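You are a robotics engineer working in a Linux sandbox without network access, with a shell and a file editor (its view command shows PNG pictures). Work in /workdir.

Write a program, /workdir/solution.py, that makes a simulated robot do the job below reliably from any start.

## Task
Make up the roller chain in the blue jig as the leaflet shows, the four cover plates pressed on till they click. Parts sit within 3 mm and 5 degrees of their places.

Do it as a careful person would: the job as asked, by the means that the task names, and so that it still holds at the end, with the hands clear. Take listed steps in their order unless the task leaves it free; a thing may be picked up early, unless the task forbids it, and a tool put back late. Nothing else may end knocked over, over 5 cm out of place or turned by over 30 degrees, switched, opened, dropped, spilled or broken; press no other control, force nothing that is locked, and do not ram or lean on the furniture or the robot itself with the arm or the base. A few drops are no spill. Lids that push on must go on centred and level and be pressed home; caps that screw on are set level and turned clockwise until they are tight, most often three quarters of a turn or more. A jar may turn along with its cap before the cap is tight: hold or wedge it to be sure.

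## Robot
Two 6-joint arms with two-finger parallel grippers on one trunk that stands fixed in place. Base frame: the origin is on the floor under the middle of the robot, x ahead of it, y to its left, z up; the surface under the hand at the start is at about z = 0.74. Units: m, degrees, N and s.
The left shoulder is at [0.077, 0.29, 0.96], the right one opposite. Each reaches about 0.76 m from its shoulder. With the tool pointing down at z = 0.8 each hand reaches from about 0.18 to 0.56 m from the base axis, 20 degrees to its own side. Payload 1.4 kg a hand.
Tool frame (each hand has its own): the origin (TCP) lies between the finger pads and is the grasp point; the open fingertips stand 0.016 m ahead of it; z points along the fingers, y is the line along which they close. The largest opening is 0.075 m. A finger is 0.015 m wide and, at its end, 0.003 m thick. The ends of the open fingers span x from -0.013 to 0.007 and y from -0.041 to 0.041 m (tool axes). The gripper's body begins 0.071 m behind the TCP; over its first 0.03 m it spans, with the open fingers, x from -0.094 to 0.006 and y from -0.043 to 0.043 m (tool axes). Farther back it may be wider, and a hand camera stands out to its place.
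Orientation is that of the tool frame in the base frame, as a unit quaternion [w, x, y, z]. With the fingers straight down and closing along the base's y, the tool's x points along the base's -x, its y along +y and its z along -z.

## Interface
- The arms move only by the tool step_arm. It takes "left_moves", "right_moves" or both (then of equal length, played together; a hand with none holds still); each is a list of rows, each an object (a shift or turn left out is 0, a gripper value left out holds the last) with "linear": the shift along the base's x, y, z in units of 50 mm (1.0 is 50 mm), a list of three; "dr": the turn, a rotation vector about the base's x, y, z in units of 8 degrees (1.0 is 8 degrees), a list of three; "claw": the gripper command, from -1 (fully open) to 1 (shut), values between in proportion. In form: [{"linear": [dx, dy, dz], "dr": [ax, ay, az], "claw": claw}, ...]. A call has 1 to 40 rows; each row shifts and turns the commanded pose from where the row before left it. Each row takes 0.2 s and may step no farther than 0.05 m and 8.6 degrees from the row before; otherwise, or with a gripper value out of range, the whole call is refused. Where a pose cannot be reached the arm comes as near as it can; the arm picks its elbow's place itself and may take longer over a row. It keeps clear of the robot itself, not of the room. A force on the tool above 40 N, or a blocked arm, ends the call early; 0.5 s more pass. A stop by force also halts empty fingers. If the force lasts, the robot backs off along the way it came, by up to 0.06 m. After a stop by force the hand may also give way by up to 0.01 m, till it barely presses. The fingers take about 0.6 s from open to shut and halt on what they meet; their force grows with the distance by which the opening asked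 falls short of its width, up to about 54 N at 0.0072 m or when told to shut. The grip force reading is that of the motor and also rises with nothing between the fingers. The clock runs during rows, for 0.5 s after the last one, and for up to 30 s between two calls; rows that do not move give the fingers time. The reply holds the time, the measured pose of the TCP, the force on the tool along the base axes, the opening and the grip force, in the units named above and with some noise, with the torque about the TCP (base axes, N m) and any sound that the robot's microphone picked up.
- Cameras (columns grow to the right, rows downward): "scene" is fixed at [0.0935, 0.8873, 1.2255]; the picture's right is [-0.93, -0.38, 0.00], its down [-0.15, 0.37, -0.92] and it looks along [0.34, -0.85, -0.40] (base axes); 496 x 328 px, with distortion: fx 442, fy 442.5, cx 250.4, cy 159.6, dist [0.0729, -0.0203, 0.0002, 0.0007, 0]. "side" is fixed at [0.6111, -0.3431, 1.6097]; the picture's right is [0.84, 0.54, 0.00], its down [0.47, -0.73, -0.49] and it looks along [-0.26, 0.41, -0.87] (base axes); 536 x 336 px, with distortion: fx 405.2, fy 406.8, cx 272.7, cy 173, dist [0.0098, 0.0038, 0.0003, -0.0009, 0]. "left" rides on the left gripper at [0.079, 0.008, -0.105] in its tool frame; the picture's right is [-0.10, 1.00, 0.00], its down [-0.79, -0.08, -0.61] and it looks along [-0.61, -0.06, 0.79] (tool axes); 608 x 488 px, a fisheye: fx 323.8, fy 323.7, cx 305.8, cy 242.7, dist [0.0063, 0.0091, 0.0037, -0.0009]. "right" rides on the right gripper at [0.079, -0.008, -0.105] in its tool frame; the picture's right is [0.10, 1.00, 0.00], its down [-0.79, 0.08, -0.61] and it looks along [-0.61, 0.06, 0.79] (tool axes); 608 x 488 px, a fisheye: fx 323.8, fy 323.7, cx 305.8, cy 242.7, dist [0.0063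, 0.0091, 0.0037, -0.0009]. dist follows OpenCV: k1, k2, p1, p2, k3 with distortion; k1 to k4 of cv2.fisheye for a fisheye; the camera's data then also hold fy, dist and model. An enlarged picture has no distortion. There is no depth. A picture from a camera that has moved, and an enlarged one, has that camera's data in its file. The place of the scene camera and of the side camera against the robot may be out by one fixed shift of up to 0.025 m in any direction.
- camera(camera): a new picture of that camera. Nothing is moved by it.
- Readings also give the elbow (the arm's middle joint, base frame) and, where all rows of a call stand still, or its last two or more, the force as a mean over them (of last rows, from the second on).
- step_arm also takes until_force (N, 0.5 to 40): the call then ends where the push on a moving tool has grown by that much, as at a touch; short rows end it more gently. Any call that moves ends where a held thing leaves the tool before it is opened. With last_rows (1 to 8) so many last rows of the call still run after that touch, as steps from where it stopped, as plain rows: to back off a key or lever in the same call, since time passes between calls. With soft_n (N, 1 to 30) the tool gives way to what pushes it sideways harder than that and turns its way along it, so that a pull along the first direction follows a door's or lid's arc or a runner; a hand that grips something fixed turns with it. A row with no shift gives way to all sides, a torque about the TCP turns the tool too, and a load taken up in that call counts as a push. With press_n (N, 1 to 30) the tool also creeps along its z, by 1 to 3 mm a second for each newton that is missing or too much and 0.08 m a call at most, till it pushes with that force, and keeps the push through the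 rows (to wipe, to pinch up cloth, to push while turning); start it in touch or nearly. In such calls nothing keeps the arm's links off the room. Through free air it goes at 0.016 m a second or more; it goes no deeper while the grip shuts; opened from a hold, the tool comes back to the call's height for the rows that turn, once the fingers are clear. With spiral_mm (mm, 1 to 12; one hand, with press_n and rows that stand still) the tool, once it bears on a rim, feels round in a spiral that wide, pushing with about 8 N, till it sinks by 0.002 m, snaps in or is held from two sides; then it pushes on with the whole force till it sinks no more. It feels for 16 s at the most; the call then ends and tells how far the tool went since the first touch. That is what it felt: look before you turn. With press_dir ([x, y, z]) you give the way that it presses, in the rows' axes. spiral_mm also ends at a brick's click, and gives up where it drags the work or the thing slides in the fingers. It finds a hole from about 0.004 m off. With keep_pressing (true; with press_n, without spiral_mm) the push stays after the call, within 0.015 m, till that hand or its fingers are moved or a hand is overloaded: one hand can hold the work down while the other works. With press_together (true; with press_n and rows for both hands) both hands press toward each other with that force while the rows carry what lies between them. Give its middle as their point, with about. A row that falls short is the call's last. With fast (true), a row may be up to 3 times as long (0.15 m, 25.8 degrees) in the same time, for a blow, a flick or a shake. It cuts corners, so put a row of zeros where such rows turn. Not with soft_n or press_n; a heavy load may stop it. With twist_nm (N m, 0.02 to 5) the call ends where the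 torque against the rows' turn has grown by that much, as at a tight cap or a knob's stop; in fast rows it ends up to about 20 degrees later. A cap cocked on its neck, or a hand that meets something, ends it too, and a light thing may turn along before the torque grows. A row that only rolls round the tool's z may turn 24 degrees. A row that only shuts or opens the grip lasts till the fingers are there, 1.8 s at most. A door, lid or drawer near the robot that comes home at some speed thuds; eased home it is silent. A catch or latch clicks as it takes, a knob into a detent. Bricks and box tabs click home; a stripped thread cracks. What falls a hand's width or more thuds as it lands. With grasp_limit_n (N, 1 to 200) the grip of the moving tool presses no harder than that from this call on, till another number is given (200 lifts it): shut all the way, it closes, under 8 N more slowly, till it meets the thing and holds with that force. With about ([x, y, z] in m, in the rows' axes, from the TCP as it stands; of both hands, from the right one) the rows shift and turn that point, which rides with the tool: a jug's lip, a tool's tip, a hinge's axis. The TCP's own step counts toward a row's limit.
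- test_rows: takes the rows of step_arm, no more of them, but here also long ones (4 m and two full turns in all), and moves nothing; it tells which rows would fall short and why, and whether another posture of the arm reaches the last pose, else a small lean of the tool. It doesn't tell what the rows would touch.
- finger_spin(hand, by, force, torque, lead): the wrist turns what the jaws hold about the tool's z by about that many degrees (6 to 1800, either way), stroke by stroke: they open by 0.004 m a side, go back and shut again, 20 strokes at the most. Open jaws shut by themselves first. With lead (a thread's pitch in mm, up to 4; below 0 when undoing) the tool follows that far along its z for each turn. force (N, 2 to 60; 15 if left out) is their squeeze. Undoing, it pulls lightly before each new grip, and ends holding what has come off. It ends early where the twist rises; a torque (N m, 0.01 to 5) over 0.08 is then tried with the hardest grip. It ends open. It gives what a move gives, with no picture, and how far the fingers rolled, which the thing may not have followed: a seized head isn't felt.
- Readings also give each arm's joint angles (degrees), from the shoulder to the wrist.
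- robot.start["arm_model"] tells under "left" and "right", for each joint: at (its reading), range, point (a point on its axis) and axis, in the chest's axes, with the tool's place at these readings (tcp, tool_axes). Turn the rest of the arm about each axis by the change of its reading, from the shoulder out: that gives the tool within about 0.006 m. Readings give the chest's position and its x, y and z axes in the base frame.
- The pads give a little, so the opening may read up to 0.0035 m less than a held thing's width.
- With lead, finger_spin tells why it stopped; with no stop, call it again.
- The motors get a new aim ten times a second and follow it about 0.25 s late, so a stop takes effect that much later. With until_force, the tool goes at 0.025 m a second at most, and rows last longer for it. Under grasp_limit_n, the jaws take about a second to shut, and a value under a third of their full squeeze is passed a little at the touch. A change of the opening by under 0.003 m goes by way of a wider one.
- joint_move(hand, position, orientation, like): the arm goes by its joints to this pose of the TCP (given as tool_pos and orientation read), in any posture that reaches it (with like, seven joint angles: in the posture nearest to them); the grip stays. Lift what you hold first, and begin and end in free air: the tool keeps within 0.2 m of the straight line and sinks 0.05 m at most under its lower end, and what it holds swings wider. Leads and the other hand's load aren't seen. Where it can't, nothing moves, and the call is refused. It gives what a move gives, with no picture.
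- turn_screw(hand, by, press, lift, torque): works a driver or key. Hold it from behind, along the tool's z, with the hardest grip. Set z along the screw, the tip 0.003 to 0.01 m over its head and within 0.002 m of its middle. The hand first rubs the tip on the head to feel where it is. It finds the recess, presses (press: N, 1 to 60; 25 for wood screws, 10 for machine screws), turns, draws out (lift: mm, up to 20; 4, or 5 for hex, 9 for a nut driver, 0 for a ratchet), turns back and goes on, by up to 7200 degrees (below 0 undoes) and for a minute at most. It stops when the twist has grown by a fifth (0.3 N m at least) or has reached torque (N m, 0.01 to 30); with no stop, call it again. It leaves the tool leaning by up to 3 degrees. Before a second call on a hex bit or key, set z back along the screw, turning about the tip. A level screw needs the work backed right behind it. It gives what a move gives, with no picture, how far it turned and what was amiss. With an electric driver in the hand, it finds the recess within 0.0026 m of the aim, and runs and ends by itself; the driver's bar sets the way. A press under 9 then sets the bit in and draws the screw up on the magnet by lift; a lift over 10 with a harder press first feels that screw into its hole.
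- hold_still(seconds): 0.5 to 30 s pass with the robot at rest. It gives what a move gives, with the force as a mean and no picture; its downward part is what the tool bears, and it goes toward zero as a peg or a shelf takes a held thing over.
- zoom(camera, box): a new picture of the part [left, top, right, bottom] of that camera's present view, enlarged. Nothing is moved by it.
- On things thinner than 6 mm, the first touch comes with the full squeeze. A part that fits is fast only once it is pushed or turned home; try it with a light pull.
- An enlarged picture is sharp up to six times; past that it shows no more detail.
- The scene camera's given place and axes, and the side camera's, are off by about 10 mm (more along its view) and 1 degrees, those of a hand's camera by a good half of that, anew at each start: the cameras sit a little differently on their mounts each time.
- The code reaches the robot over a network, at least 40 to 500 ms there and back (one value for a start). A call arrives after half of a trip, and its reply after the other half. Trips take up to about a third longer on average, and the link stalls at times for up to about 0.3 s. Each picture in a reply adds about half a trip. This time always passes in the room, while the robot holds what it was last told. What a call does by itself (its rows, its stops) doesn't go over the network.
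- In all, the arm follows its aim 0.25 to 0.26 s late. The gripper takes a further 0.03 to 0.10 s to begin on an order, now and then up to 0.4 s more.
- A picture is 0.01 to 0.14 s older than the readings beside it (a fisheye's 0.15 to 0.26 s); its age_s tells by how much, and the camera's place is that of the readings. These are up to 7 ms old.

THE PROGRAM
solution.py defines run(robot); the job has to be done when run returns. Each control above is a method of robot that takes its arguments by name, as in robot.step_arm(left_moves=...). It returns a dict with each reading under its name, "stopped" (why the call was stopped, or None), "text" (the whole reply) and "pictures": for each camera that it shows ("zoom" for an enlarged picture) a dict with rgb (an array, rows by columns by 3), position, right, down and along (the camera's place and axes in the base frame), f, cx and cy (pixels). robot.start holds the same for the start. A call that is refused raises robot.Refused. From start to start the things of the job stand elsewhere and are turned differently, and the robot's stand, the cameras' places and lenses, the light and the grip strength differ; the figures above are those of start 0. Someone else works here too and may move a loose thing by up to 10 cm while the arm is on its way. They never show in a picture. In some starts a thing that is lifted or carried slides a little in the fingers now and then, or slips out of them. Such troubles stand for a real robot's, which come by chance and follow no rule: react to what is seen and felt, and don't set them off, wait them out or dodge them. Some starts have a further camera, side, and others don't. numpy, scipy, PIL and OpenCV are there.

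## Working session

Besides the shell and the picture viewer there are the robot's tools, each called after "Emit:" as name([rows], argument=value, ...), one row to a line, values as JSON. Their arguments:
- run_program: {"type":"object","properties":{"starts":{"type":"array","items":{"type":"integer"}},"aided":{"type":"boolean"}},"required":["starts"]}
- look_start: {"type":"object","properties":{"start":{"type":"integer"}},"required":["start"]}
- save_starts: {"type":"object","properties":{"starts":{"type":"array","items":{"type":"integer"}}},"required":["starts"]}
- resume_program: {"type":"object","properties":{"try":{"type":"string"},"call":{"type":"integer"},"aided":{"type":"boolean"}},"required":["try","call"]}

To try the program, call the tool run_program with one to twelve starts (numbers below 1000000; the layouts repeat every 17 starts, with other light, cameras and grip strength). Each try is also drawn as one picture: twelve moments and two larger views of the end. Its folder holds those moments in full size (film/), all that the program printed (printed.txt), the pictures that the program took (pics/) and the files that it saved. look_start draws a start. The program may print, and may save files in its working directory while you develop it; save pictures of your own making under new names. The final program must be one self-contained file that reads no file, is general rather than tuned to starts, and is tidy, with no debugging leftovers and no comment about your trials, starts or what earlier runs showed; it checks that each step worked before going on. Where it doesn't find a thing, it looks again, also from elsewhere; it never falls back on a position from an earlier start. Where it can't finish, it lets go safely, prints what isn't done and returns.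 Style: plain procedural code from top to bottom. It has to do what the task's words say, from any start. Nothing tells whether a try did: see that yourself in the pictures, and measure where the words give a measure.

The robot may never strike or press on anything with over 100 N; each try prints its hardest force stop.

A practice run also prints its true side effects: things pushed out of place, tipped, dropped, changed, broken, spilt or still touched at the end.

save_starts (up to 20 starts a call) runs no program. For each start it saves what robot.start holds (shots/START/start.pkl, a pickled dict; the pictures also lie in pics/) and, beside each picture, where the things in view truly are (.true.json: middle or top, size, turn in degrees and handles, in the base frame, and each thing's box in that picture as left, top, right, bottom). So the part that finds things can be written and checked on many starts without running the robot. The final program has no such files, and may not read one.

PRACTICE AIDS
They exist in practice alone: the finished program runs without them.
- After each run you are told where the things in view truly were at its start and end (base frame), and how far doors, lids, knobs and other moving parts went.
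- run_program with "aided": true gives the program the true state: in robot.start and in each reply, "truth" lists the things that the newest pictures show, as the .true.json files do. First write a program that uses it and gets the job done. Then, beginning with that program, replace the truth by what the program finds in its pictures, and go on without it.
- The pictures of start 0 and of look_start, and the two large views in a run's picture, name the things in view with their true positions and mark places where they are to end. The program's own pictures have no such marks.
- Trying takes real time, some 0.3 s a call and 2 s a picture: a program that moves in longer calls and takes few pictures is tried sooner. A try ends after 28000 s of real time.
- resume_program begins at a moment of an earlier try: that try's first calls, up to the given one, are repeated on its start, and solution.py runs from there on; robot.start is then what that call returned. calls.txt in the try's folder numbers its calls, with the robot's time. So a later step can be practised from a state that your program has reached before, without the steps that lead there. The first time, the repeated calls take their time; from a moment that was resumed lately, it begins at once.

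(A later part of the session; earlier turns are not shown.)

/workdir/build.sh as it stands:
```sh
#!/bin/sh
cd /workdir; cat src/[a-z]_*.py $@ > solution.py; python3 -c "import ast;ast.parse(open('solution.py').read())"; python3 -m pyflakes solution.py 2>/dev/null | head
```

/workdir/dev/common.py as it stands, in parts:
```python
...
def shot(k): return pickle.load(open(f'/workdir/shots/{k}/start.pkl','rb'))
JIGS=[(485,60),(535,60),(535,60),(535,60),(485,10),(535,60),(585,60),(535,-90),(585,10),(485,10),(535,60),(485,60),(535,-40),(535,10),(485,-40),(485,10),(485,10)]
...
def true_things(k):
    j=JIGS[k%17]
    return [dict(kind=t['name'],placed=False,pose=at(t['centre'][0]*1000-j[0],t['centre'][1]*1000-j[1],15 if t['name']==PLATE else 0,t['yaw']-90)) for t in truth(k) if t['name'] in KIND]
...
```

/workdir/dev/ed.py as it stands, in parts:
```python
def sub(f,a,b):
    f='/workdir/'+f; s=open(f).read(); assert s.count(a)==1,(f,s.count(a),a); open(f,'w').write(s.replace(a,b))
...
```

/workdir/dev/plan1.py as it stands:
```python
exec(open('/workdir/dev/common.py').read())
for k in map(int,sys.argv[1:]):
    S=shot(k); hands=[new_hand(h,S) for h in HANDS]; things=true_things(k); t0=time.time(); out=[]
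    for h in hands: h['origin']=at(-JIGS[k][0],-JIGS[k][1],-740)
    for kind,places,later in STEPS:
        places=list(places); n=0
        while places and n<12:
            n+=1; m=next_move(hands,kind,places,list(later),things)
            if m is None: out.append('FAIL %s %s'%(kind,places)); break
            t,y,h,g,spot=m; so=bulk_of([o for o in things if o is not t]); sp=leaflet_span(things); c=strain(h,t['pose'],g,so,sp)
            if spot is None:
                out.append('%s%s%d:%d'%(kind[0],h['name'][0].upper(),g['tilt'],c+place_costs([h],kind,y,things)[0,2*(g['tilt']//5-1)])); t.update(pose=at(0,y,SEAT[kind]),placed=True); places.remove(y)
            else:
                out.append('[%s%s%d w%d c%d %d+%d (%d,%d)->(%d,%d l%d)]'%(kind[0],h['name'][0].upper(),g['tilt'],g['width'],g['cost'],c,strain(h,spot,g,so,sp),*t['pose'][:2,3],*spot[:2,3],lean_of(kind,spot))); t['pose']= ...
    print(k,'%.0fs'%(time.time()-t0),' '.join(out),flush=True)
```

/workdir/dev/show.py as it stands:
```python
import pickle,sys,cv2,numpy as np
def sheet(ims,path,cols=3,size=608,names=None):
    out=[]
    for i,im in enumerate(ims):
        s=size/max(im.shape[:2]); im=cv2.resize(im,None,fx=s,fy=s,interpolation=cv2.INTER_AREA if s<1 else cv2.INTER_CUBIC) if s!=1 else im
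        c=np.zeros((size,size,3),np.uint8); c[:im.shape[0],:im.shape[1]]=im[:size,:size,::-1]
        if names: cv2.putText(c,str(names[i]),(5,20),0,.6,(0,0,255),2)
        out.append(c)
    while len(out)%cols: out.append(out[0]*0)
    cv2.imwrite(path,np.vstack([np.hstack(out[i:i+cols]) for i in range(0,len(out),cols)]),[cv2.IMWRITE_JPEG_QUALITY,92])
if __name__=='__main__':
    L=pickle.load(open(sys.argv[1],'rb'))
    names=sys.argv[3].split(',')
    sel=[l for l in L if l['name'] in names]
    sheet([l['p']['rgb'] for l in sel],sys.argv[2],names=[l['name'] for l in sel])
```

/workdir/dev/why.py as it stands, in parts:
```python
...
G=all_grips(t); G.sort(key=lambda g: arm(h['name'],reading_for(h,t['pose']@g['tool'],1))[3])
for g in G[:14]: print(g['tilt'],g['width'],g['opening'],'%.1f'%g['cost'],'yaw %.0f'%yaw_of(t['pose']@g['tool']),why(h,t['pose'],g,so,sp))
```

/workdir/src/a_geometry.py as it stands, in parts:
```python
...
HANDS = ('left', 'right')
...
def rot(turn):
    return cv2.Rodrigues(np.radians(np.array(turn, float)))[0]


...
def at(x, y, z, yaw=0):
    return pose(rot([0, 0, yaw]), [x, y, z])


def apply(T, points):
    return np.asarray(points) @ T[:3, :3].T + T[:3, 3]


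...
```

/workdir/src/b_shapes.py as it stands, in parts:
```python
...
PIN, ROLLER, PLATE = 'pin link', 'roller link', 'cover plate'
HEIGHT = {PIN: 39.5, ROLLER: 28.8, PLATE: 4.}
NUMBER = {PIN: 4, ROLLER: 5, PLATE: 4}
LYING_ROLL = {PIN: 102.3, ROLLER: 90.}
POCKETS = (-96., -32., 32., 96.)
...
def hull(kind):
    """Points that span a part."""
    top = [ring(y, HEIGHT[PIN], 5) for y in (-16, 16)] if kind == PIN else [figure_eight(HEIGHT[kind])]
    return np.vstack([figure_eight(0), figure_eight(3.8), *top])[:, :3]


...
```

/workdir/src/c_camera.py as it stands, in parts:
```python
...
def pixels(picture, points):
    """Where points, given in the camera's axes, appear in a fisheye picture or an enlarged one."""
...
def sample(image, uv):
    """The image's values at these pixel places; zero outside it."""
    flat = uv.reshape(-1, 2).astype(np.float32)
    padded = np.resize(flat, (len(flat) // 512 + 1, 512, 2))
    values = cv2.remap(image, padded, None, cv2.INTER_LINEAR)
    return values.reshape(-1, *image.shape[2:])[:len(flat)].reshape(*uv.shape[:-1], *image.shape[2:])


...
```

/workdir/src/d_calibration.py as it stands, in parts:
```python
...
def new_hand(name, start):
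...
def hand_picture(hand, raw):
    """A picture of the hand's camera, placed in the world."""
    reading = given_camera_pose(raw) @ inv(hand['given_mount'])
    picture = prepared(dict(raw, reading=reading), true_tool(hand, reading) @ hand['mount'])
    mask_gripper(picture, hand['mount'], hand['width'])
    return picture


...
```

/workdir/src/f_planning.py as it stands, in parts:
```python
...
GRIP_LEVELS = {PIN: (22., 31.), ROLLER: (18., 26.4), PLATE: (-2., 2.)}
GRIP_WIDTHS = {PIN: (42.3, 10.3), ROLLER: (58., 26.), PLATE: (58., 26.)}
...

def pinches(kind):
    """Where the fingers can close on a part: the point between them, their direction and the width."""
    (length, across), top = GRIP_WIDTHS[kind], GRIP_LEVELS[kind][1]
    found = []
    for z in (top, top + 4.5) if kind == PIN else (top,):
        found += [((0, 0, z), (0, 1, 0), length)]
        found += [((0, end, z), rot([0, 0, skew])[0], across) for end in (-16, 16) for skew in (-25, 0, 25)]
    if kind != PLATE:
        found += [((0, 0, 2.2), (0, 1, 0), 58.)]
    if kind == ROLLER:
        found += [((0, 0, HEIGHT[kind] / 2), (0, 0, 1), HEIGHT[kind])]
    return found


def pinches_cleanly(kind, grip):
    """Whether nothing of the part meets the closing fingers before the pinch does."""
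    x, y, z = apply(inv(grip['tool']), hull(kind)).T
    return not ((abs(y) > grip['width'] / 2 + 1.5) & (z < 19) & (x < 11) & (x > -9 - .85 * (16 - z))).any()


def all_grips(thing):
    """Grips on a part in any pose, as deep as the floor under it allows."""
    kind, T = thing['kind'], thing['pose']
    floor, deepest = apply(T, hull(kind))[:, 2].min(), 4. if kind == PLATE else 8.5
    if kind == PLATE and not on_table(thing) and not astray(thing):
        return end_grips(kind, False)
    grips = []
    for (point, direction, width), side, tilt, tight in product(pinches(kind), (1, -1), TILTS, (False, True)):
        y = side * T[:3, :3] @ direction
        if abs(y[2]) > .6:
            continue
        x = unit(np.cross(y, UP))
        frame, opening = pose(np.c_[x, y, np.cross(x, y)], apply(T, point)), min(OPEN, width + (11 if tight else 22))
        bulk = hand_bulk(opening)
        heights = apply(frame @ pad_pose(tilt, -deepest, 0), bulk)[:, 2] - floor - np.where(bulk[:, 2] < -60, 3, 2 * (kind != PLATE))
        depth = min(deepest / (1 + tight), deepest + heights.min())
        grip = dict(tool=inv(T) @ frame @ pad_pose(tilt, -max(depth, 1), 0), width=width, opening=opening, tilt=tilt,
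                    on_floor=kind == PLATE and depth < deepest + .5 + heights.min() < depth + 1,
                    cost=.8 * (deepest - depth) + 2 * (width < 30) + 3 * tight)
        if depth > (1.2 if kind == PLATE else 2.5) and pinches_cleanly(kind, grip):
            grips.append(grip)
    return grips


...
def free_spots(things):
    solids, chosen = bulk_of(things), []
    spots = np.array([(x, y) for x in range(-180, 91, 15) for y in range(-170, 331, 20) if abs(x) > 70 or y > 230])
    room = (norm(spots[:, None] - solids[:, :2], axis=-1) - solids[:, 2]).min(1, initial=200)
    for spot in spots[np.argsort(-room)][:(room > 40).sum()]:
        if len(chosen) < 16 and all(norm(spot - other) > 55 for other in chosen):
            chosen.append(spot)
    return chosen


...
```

```bash
cd /workdir; export OMP_NUM_THREADS=1; sed -i 's/^for g in G\[:14\]/for g in [g for g in G if len(sys.argv)<6 or g["width"]<30][:14]/' dev/why.py; python3 dev/why.py 9 171 -279 'pin link' a; grep -n "take" runs/01[5-8]*start9*/log.txt | grep -v "<take" | head -20; ls runs | tail -30 | tr '\n' ' '
```

```text
[('p', -126, 255, -87), ('p', 86, 226, 100), ('p', -154, 352, 9), ('p', 52, 54, 160), ('r', 123, 323, 106), ('r', -166, -27, 166), ('r', -80, 162, -30), ('r', 90, -97, 169), ('r', 171, -279, 167), ('c', -128, -255, -169), ('c', -71, -246, -174), ('c', -14, -237, -170), ('c', 43, -228, -168)] (np.float64(-224.0), np.float64(268.0))
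57 26.0 48.0 2.0 yaw 77 stretch 545 play 12 parts 73.2 leaf 21.8 body 8.9 floor 10.9
57 26.0 37.0 8.4 yaw 77 stretch 546 play 12 parts 74.0 leaf 25.1 body 13.1 floor 15.1
52 26.0 48.0 2.0 yaw 77 stretch 547 play 12 parts 71.7 leaf 22.9 body 22.9 floor 22.9
52 26.0 37.0 8.4 yaw 77 stretch 547 play 12 parts 75.0 leaf 25.4 body 27.1 floor 27.2
57 26.0 48.0 2.0 yaw 77 stretch 549 play 12 parts 80.6 leaf 52.9 body 8.9 floor 10.9
52 26.0 48.0 2.0 yaw 77 stretch 549 play 12 parts 80.9 leaf 54.1 body 22.9 floor 22.9
52 26.0 37.0 8.4 yaw 77 stretch 549 play 12 parts 85.1 leaf 55.3 body 27.1 floor 27.2
57 26.0 37.0 8.4 yaw 77 stretch 550 play 12 parts 86.5 leaf 56.3 body 13.1 floor 15.1
45 26.0 48.0 2.0 yaw 77 stretch 550 play 12 parts 73.1 leaf 23.0 body 40.0 floor 22.9
45 26.0 48.0 2.0 yaw 77 stretch 550 play 12 parts 80.1 leaf 44.6 body 40.0 floor 22.9
45 26.0 37.0 8.4 yaw 77 stretch 551 play 12 parts 78.6 leaf 22.0 body 44.2 floor 27.2
45 26.0 37.0 8.4 yaw 77 stretch 551 play 12 parts 83.5 leaf 46.4 body 44.2 floor 27.2
-25 26.0 48.0 2.0 yaw -103 stretch 553 play 11 parts 77.0 leaf 27.0 body 54.4 floor 22.9
-25 26.0 37.0 8.4 yaw -103 stretch 553 play 11 parts 81.2 leaf 27.7 body 58.7 floor 27.2
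14:  15   31.8  take left pin link (-155.8 355.9 -0.4|0.2 0.0 -170.5) tilt 10 width 42
71: 135  188.2  take left pin link (-186.7 305.1 4.5|0.2 0.6 -160.0) tilt 10 width 42
128: 262  351.1  take left pin link (51.7 55.4 0.4|0.0 -0.0 -19.1) tilt 20 width 42
184: 311  414.1  take left pin link (86.9 230.6 1.4|-0.1 -0.2 -79.9) tilt 20 width 42
220: 358  476.3  take left pin link (-156.7 358.4 3.9|0.1 0.9 -170.7) tilt 20 width 42
238: 377  504.4  take left pin link (-184.1 302.4 4.0|0.2 0.3 -159.8) tilt 20 width 42
256: 397  532.4  take left pin link (49.2 52.5 6.5|-0.0 0.0 -19.5) tilt 35 width 42
276: 424  566.8  take left roller link (-167.9 -23.1 1.4|-0.1 0.3 -14.3) tilt 10 width 58
297: 447  600.1  take right roller link (89.9 -99.3 -1.2|0.3 0.1 -10.6) tilt 25 width 58
316: 469  633.6  take left roller link (123.4 325.6 -0.5|-0.2 0.4 106.2) tilt 40 width 58
353: 529  712.2  take left roller link (-132.5 179.2 0.9|-0.0 0.6 38.1) tilt 10 width 58
372: 551  745.7  take right roller link (170.4 -281.7 -0.9|0.1 0.1 167.5) tilt 45 width 26
390: 564  769.8  take right roller link (156.9 -275.5 -1.9|-0.3 0.3 -15.4) tilt 35 width 26
408: 593  821.6  take right roller link (-150.0 -90.0 0.0|0.0 0.0 -60.0) tilt 10 width 58
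009_start6 010_start14 010_start16 011_start14 011_start16 012_start16 013_start16 014_start16 014_start3 015_start16 015_start3 016_start14 016_start16 017_start0 017_start14 017_start15 017_start4 017_start9 018_start0 018_start1 018_start12 018_start14 018_start15 018_start16 018_start2 018_start3 018_start4 018_start6 018_start7 018_start9 
```

View /workdir/shots/9/pics/000_side.png

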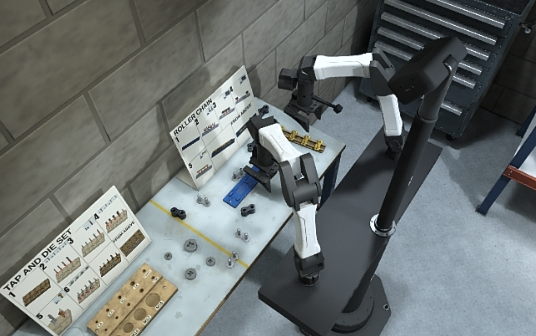

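```bash
cd /workdir; export OMP_NUM_THREADS=1; cat dev/ed.py; cat > /tmp/e.py <<'EOF'
exec(open('/workdir/dev/ed.py').read())
s=open('/workdir/src/f_planning.py').read()
a=s.index('def pinches(kind):'); b=s.index('def all_grips')
s=s[:a]+'''def pinches(kind):
    """Where the fingers can close on a part: the point between them, their direction, the width and a cost."""
    (length, across), top = GRIP_WIDTHS[kind], GRIP_LEVELS[kind][1]
    found = []
    for z in (top, top + 4.5) if kind == PIN else (top,):
        found += [((0, 0, z), rot([0, 0, skew])[1], length, abs(skew) / 4) for skew in (-12, 0, 12)]
        found += [((0, end, z), rot([0, 0, skew])[0], across, 3.) for end in (-16, 16)
                  for skew in (range(0, 180, 30) if kind == PIN else (-18, 0, 18))]
    if kind != PLATE:
        found += [((0, 0, 2.2), (0, 1, 0), 58., 0.)]
    if kind == ROLLER:
        found += [((0, 0, HEIGHT[kind] / 2), (0, 0, 1), HEIGHT[kind], 2.)]
    return found


def pinches_cleanly(kind, grip):
    """Whether nothing of the part meets the closing fingers before the pinch does."""
    x, y, z = apply(inv(grip['tool']), hull(kind)).T
    swept = (grip['width'] / 2 + 2 < abs(y)) & (abs(y) < grip['opening'] / 2 + 8)
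    return not (swept & (z < 19) & (x < 11) & (x > -9 - .85 * (16 - z))).any()


'''+s[b:]
s=s.replace("for (point, direction, width), side, tilt, tight in","for (point, direction, width, cost), side, tilt, tight in")
s=s.replace("cost=.8 * (deepest - depth) + 2 * (width < 30) + 3 * tight)","cost=cost + .8 * (deepest - depth) + 3 * tight)")
open('/workdir/src/f_planning.py','w').write(s)
EOF
python3 /tmp/e.py; (python3 dev/plan1.py 8 1 & python3 dev/plan1.py 9 7; wait)
```

```text
def sub(f,a,b):
    f='/workdir/'+f; s=open(f).read(); assert s.count(a)==1,(f,s.count(a),a); open(f,'w').write(s.replace(a,b))
def between(f,a,b,new):
    f='/workdir/'+f; s=open(f).read(); i=s.index(a); j=s.index(b,i+1) if b else len(s); open(f,'w').write(s[:i]+new+s[j:])
9 4s pL10:0 pL15:0 pL20:0 pL35:0 rR10:0 rL10:0 [rL25 w26 c3 0+0 (123,323)->(90,330 l0)] rL20:0 rR30:0 [rR52 w26 c3 1+0 (171,-279)->(-180,-90 l0)] rL10:0 cR10:0 cR15:0 cR25:0 cR40:0
8 5s pL25:0 pL35:0 pL45:0 [pL61 w10 c9 13+0 (201,295)->(-180,150 l0)] pR30:0 rL30:0 rR35:0 rR45:17 rL25:0 rR25:0 cR30:0 cR35:0 cR45:1 [cR25 w58 c0 0+0 (22,-234)->(-180,-90 l0)] cL25:0
7 3s pR15:0 pL30:0 pL40:0 pR45:1 rR15:0 rR20:0 rR45:2 rR10:0 [rL57 w26 c3 1+1 (169,317)->(30,330 l0)] rL25:0 cR10:0 cR15:0 cR20:0 cR30:0
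1 7s pL15:0 pL20:0 pL25:0 [pL25 w10 c3 0+0 (78,367)->(15,330 l0)] pL35:0 rL20:0 rL45:1 rR45:12 rL10:0 rR20:0 cR25:0 cR35:0 cR45:1 [cR20 w58 c0 0+0 (39,-259)->(-180,-170 l0)] cL15:0
```

```bash
cd /workdir; export OMP_NUM_THREADS=1; cat > dev/t1.py <<'EOF'
exec(open('/workdir/dev/common.py').read())
P=np.array([t['pose'][:2,3] for k in range(17) for t in true_things(k) if t['kind']!=PLATE])
print(np.sort(P[:,0])[:8],np.sort(P[:,0])[-8:],np.sort(P[:,1])[:8],np.sort(P[:,1])[-8:])
ims=[]
for k in (9,8):
    S=shot(k); out=np.zeros((500,330,3),np.uint8)
    for n in HANDS:
        h=new_hand(n,S); h['origin']=at(-JIGS[k][0],-JIGS[k][1],-740); p=hand_picture(h,S['pictures'][n])
        x,y=np.meshgrid(np.arange(-350,310,2.),np.arange(500,-500,-2.))
        im=sample(p['rgb'],pixels(p,apply(inv(p['pose']),np.stack([x,y,0*x],-1))))
        for xx in (-300,-200,0): im[::6,(xx+350)//2]=(255,0,0)
        ims.append(im)
cv2.imwrite('dev/a.jpg',np.hstack(ims)[...,::-1])
EOF
python3 dev/t1.py
```

```text
[-190.00 -181.00 -179.00 -179.00 -177.00 -176.00 -171.00 -170.00] [ 136.00  136.00  152.00  169.00  171.00  175.00  200.00  201.00] [-294.00 -279.00 -264.00 -196.00 -189.00 -180.00 -174.00 -156.00] [ 325.00  326.00  334.00  335.00  345.00  351.00  352.00  367.00]
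```

View /workdir/dev/a.jpg

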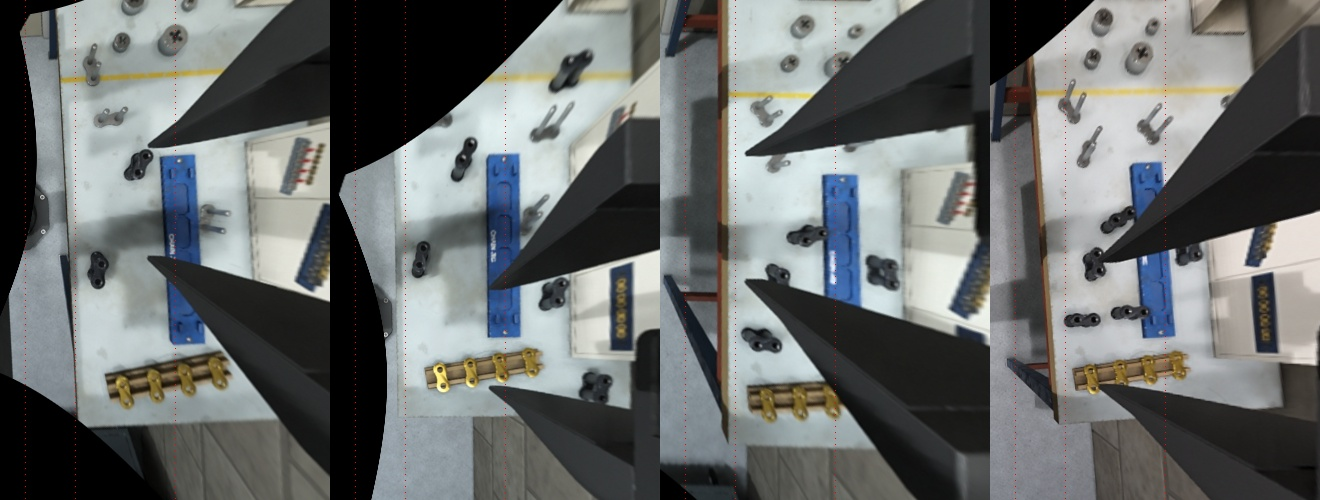

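```bash
cd /workdir; export OMP_NUM_THREADS=1; cat > /tmp/e.py <<'EOF'
exec(open('/workdir/dev/ed.py').read())
sub('src/f_planning.py',"for x in range(-180, 91, 15) for y in range(-170, 331, 20)","for x in range(-150, 91, 15) for y in range(-110, 311, 20)")
sub('src/b_shapes.py',"NUMBER = {PIN: 4, ROLLER: 5, PLATE: 4}\n","")
EOF
python3 /tmp/e.py; (python3 dev/plan1.py 0 1 2 3 4 5 6 7 8 & python3 dev/plan1.py 9 10 11 12 13 14 15 16; wait) | sort -n; ./build.sh dev/dbg.py
```

```text
0 2s pL10:0 pL10:0 pL20:0 pL30:2 rL10:0 rL10:0 rL20:0 rR10:0 rL10:0 cR15:0 cR25:0 cR35:0 cL45:11
1 7s pL15:0 pL20:0 pL25:0 [pL25 w10 c3 0+0 (78,367)->(30,310 l0)] pL35:0 rL20:0 rL45:1 rR45:12 rL10:0 rR20:0 cR25:0 cR35:0 cR45:1 [cR20 w58 c0 0+0 (39,-259)->(-150,-90 l0)] cL15:0
2 7s pL15:0 pL20:0 pL25:0 [pL25 w10 c3 0+0 (93,258)->(90,270 l0)] pL35:0 rL15:0 rL25:0 rR40:2 rL10:0 rR20:0 cR25:0 cR35:0 cR45:1 [cR25 w58 c0 0+0 (63,-207)->(-150,-90 l0)] cL15:0
3 2s pL15:0 pL20:0 pL25:0 pL40:0 rL15:0 rL20:0 rL30:0 rL10:0 rR20:0 cR25:0 cR35:0 cR45:1 [cR10 w58 c0 0+0 (7,-292)->(-150,-90 l0)] cL15:0
4 4s pL10:0 pL15:0 pL30:0 [pL35 w10 c3 0+0 (175,244)->(-150,150 l0)] pR20:0 rL10:0 rR10:0 rL25:0 rL10:0 rR5:0 cR10:0 cR15:0 cR25:0 cR40:0
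5 2s pL15:0 pL20:0 pL25:0 pL40:0 rL15:0 rL20:0 rR40:0 rL10:0 rR20:0 cR25:0 cR35:0 cR45:1 [cR15 w58 c0 0+0 (13,-252)->(-150,-90 l0)] cL15:0
6 5s pL25:0 pL30:0 pL35:0 pL45:0 rL25:0 rL30:0 [rR45 w26 c3 0+0 (102,-264)->(-135,110 l0)] rR40:0 rL20:0 rR30:0 cR35:0 cR45:0 [cR10 w58 c0 0+0 (-42,-265)->(-150,-90 l0)] cL25:0 [cR25 w58 c0 0+0 (15,-260)->(-150,-90 l0)] cL30:0
7 3s pR15:0 pL30:0 pL40:0 pR45:1 rR15:0 rR20:0 rR45:2 rR10:0 [rL57 w26 c3 1+1 (169,317)->(30,310 l0)] rL25:0 cR10:0 cR15:0 cR20:0 cR30:0
8 5s pL25:0 pL35:0 pL45:0 [pL61 w10 c9 13+0 (201,295)->(-150,110 l0)] pR30:0 rL30:0 rR35:0 rR45:17 rL25:0 rR25:0 cR30:0 cR35:0 cR45:1 [cR25 w58 c0 0+0 (22,-234)->(-150,-90 l0)] cL25:0
9 4s pL10:0 pL15:0 pL20:0 pL35:0 rR10:0 rL10:0 [rL25 w26 c3 0+0 (123,323)->(90,310 l0)] rL20:0 rR30:0 [rR52 w26 c3 1+0 (171,-279)->(-150,-90 l0)] rL10:0 cR10:0 cR15:0 cR25:0 cR40:0
10 1s pL15:0 pL20:0 pL25:0 pL35:0 rL15:0 rL40:0 rL45:0 rL10:0 rR20:0 cR25:0 cR35:0 cR45:1 cL45:14
11 2s pL10:0 pL10:0 pL15:0 pL25:0 rL10:0 rL10:0 rR20:0 rR10:0 rL10:0 cR15:0 cR25:0 cR35:0 cR45:15
12 5s pR15:0 pL20:0 pL30:0 [pL52 w10 c3 0+0 (200,226)->(-90,70 l0)] pR20:0 rR15:0 rR25:0 rL35:0 rR10:0 rL20:0 cR15:0 cR20:0 cR30:0 cR40:0
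13 5s pL15:0 pL25:0 pL35:0 pL45:0 rL20:0 rL35:8 [rL45 w26 c3 0+0 (152,271)->(-150,110 l0)] rR20:0 rL15:0 rR15:0 cR20:0 cR25:0 cR35:0 cR45:5
14 1s pL10:0 pR10:0 pL20:0 pL30:0 rR10:0 rR15:0 rR45:0 rL10:0 rR20:0 cR10:0 cR10:0 cR20:0 cR30:0
15 6s pL10:0 pL15:0 pL20:0 [pL25 w10 c3 0+0 (136,221)->(-90,110 l0)] pR20:0 rR10:0 rL10:0 rL30:0 rL10:0 rR20:0 cR10:0 cR15:0 cR25:0 cR40:0
16 1s pL10:0 pL20:0 pL20:0 pR25:0 rL10:0 rR10:0 rL20:0 rL10:0 rR10:0 cR10:0 cR15:0 cR25:0 cR40:0
```

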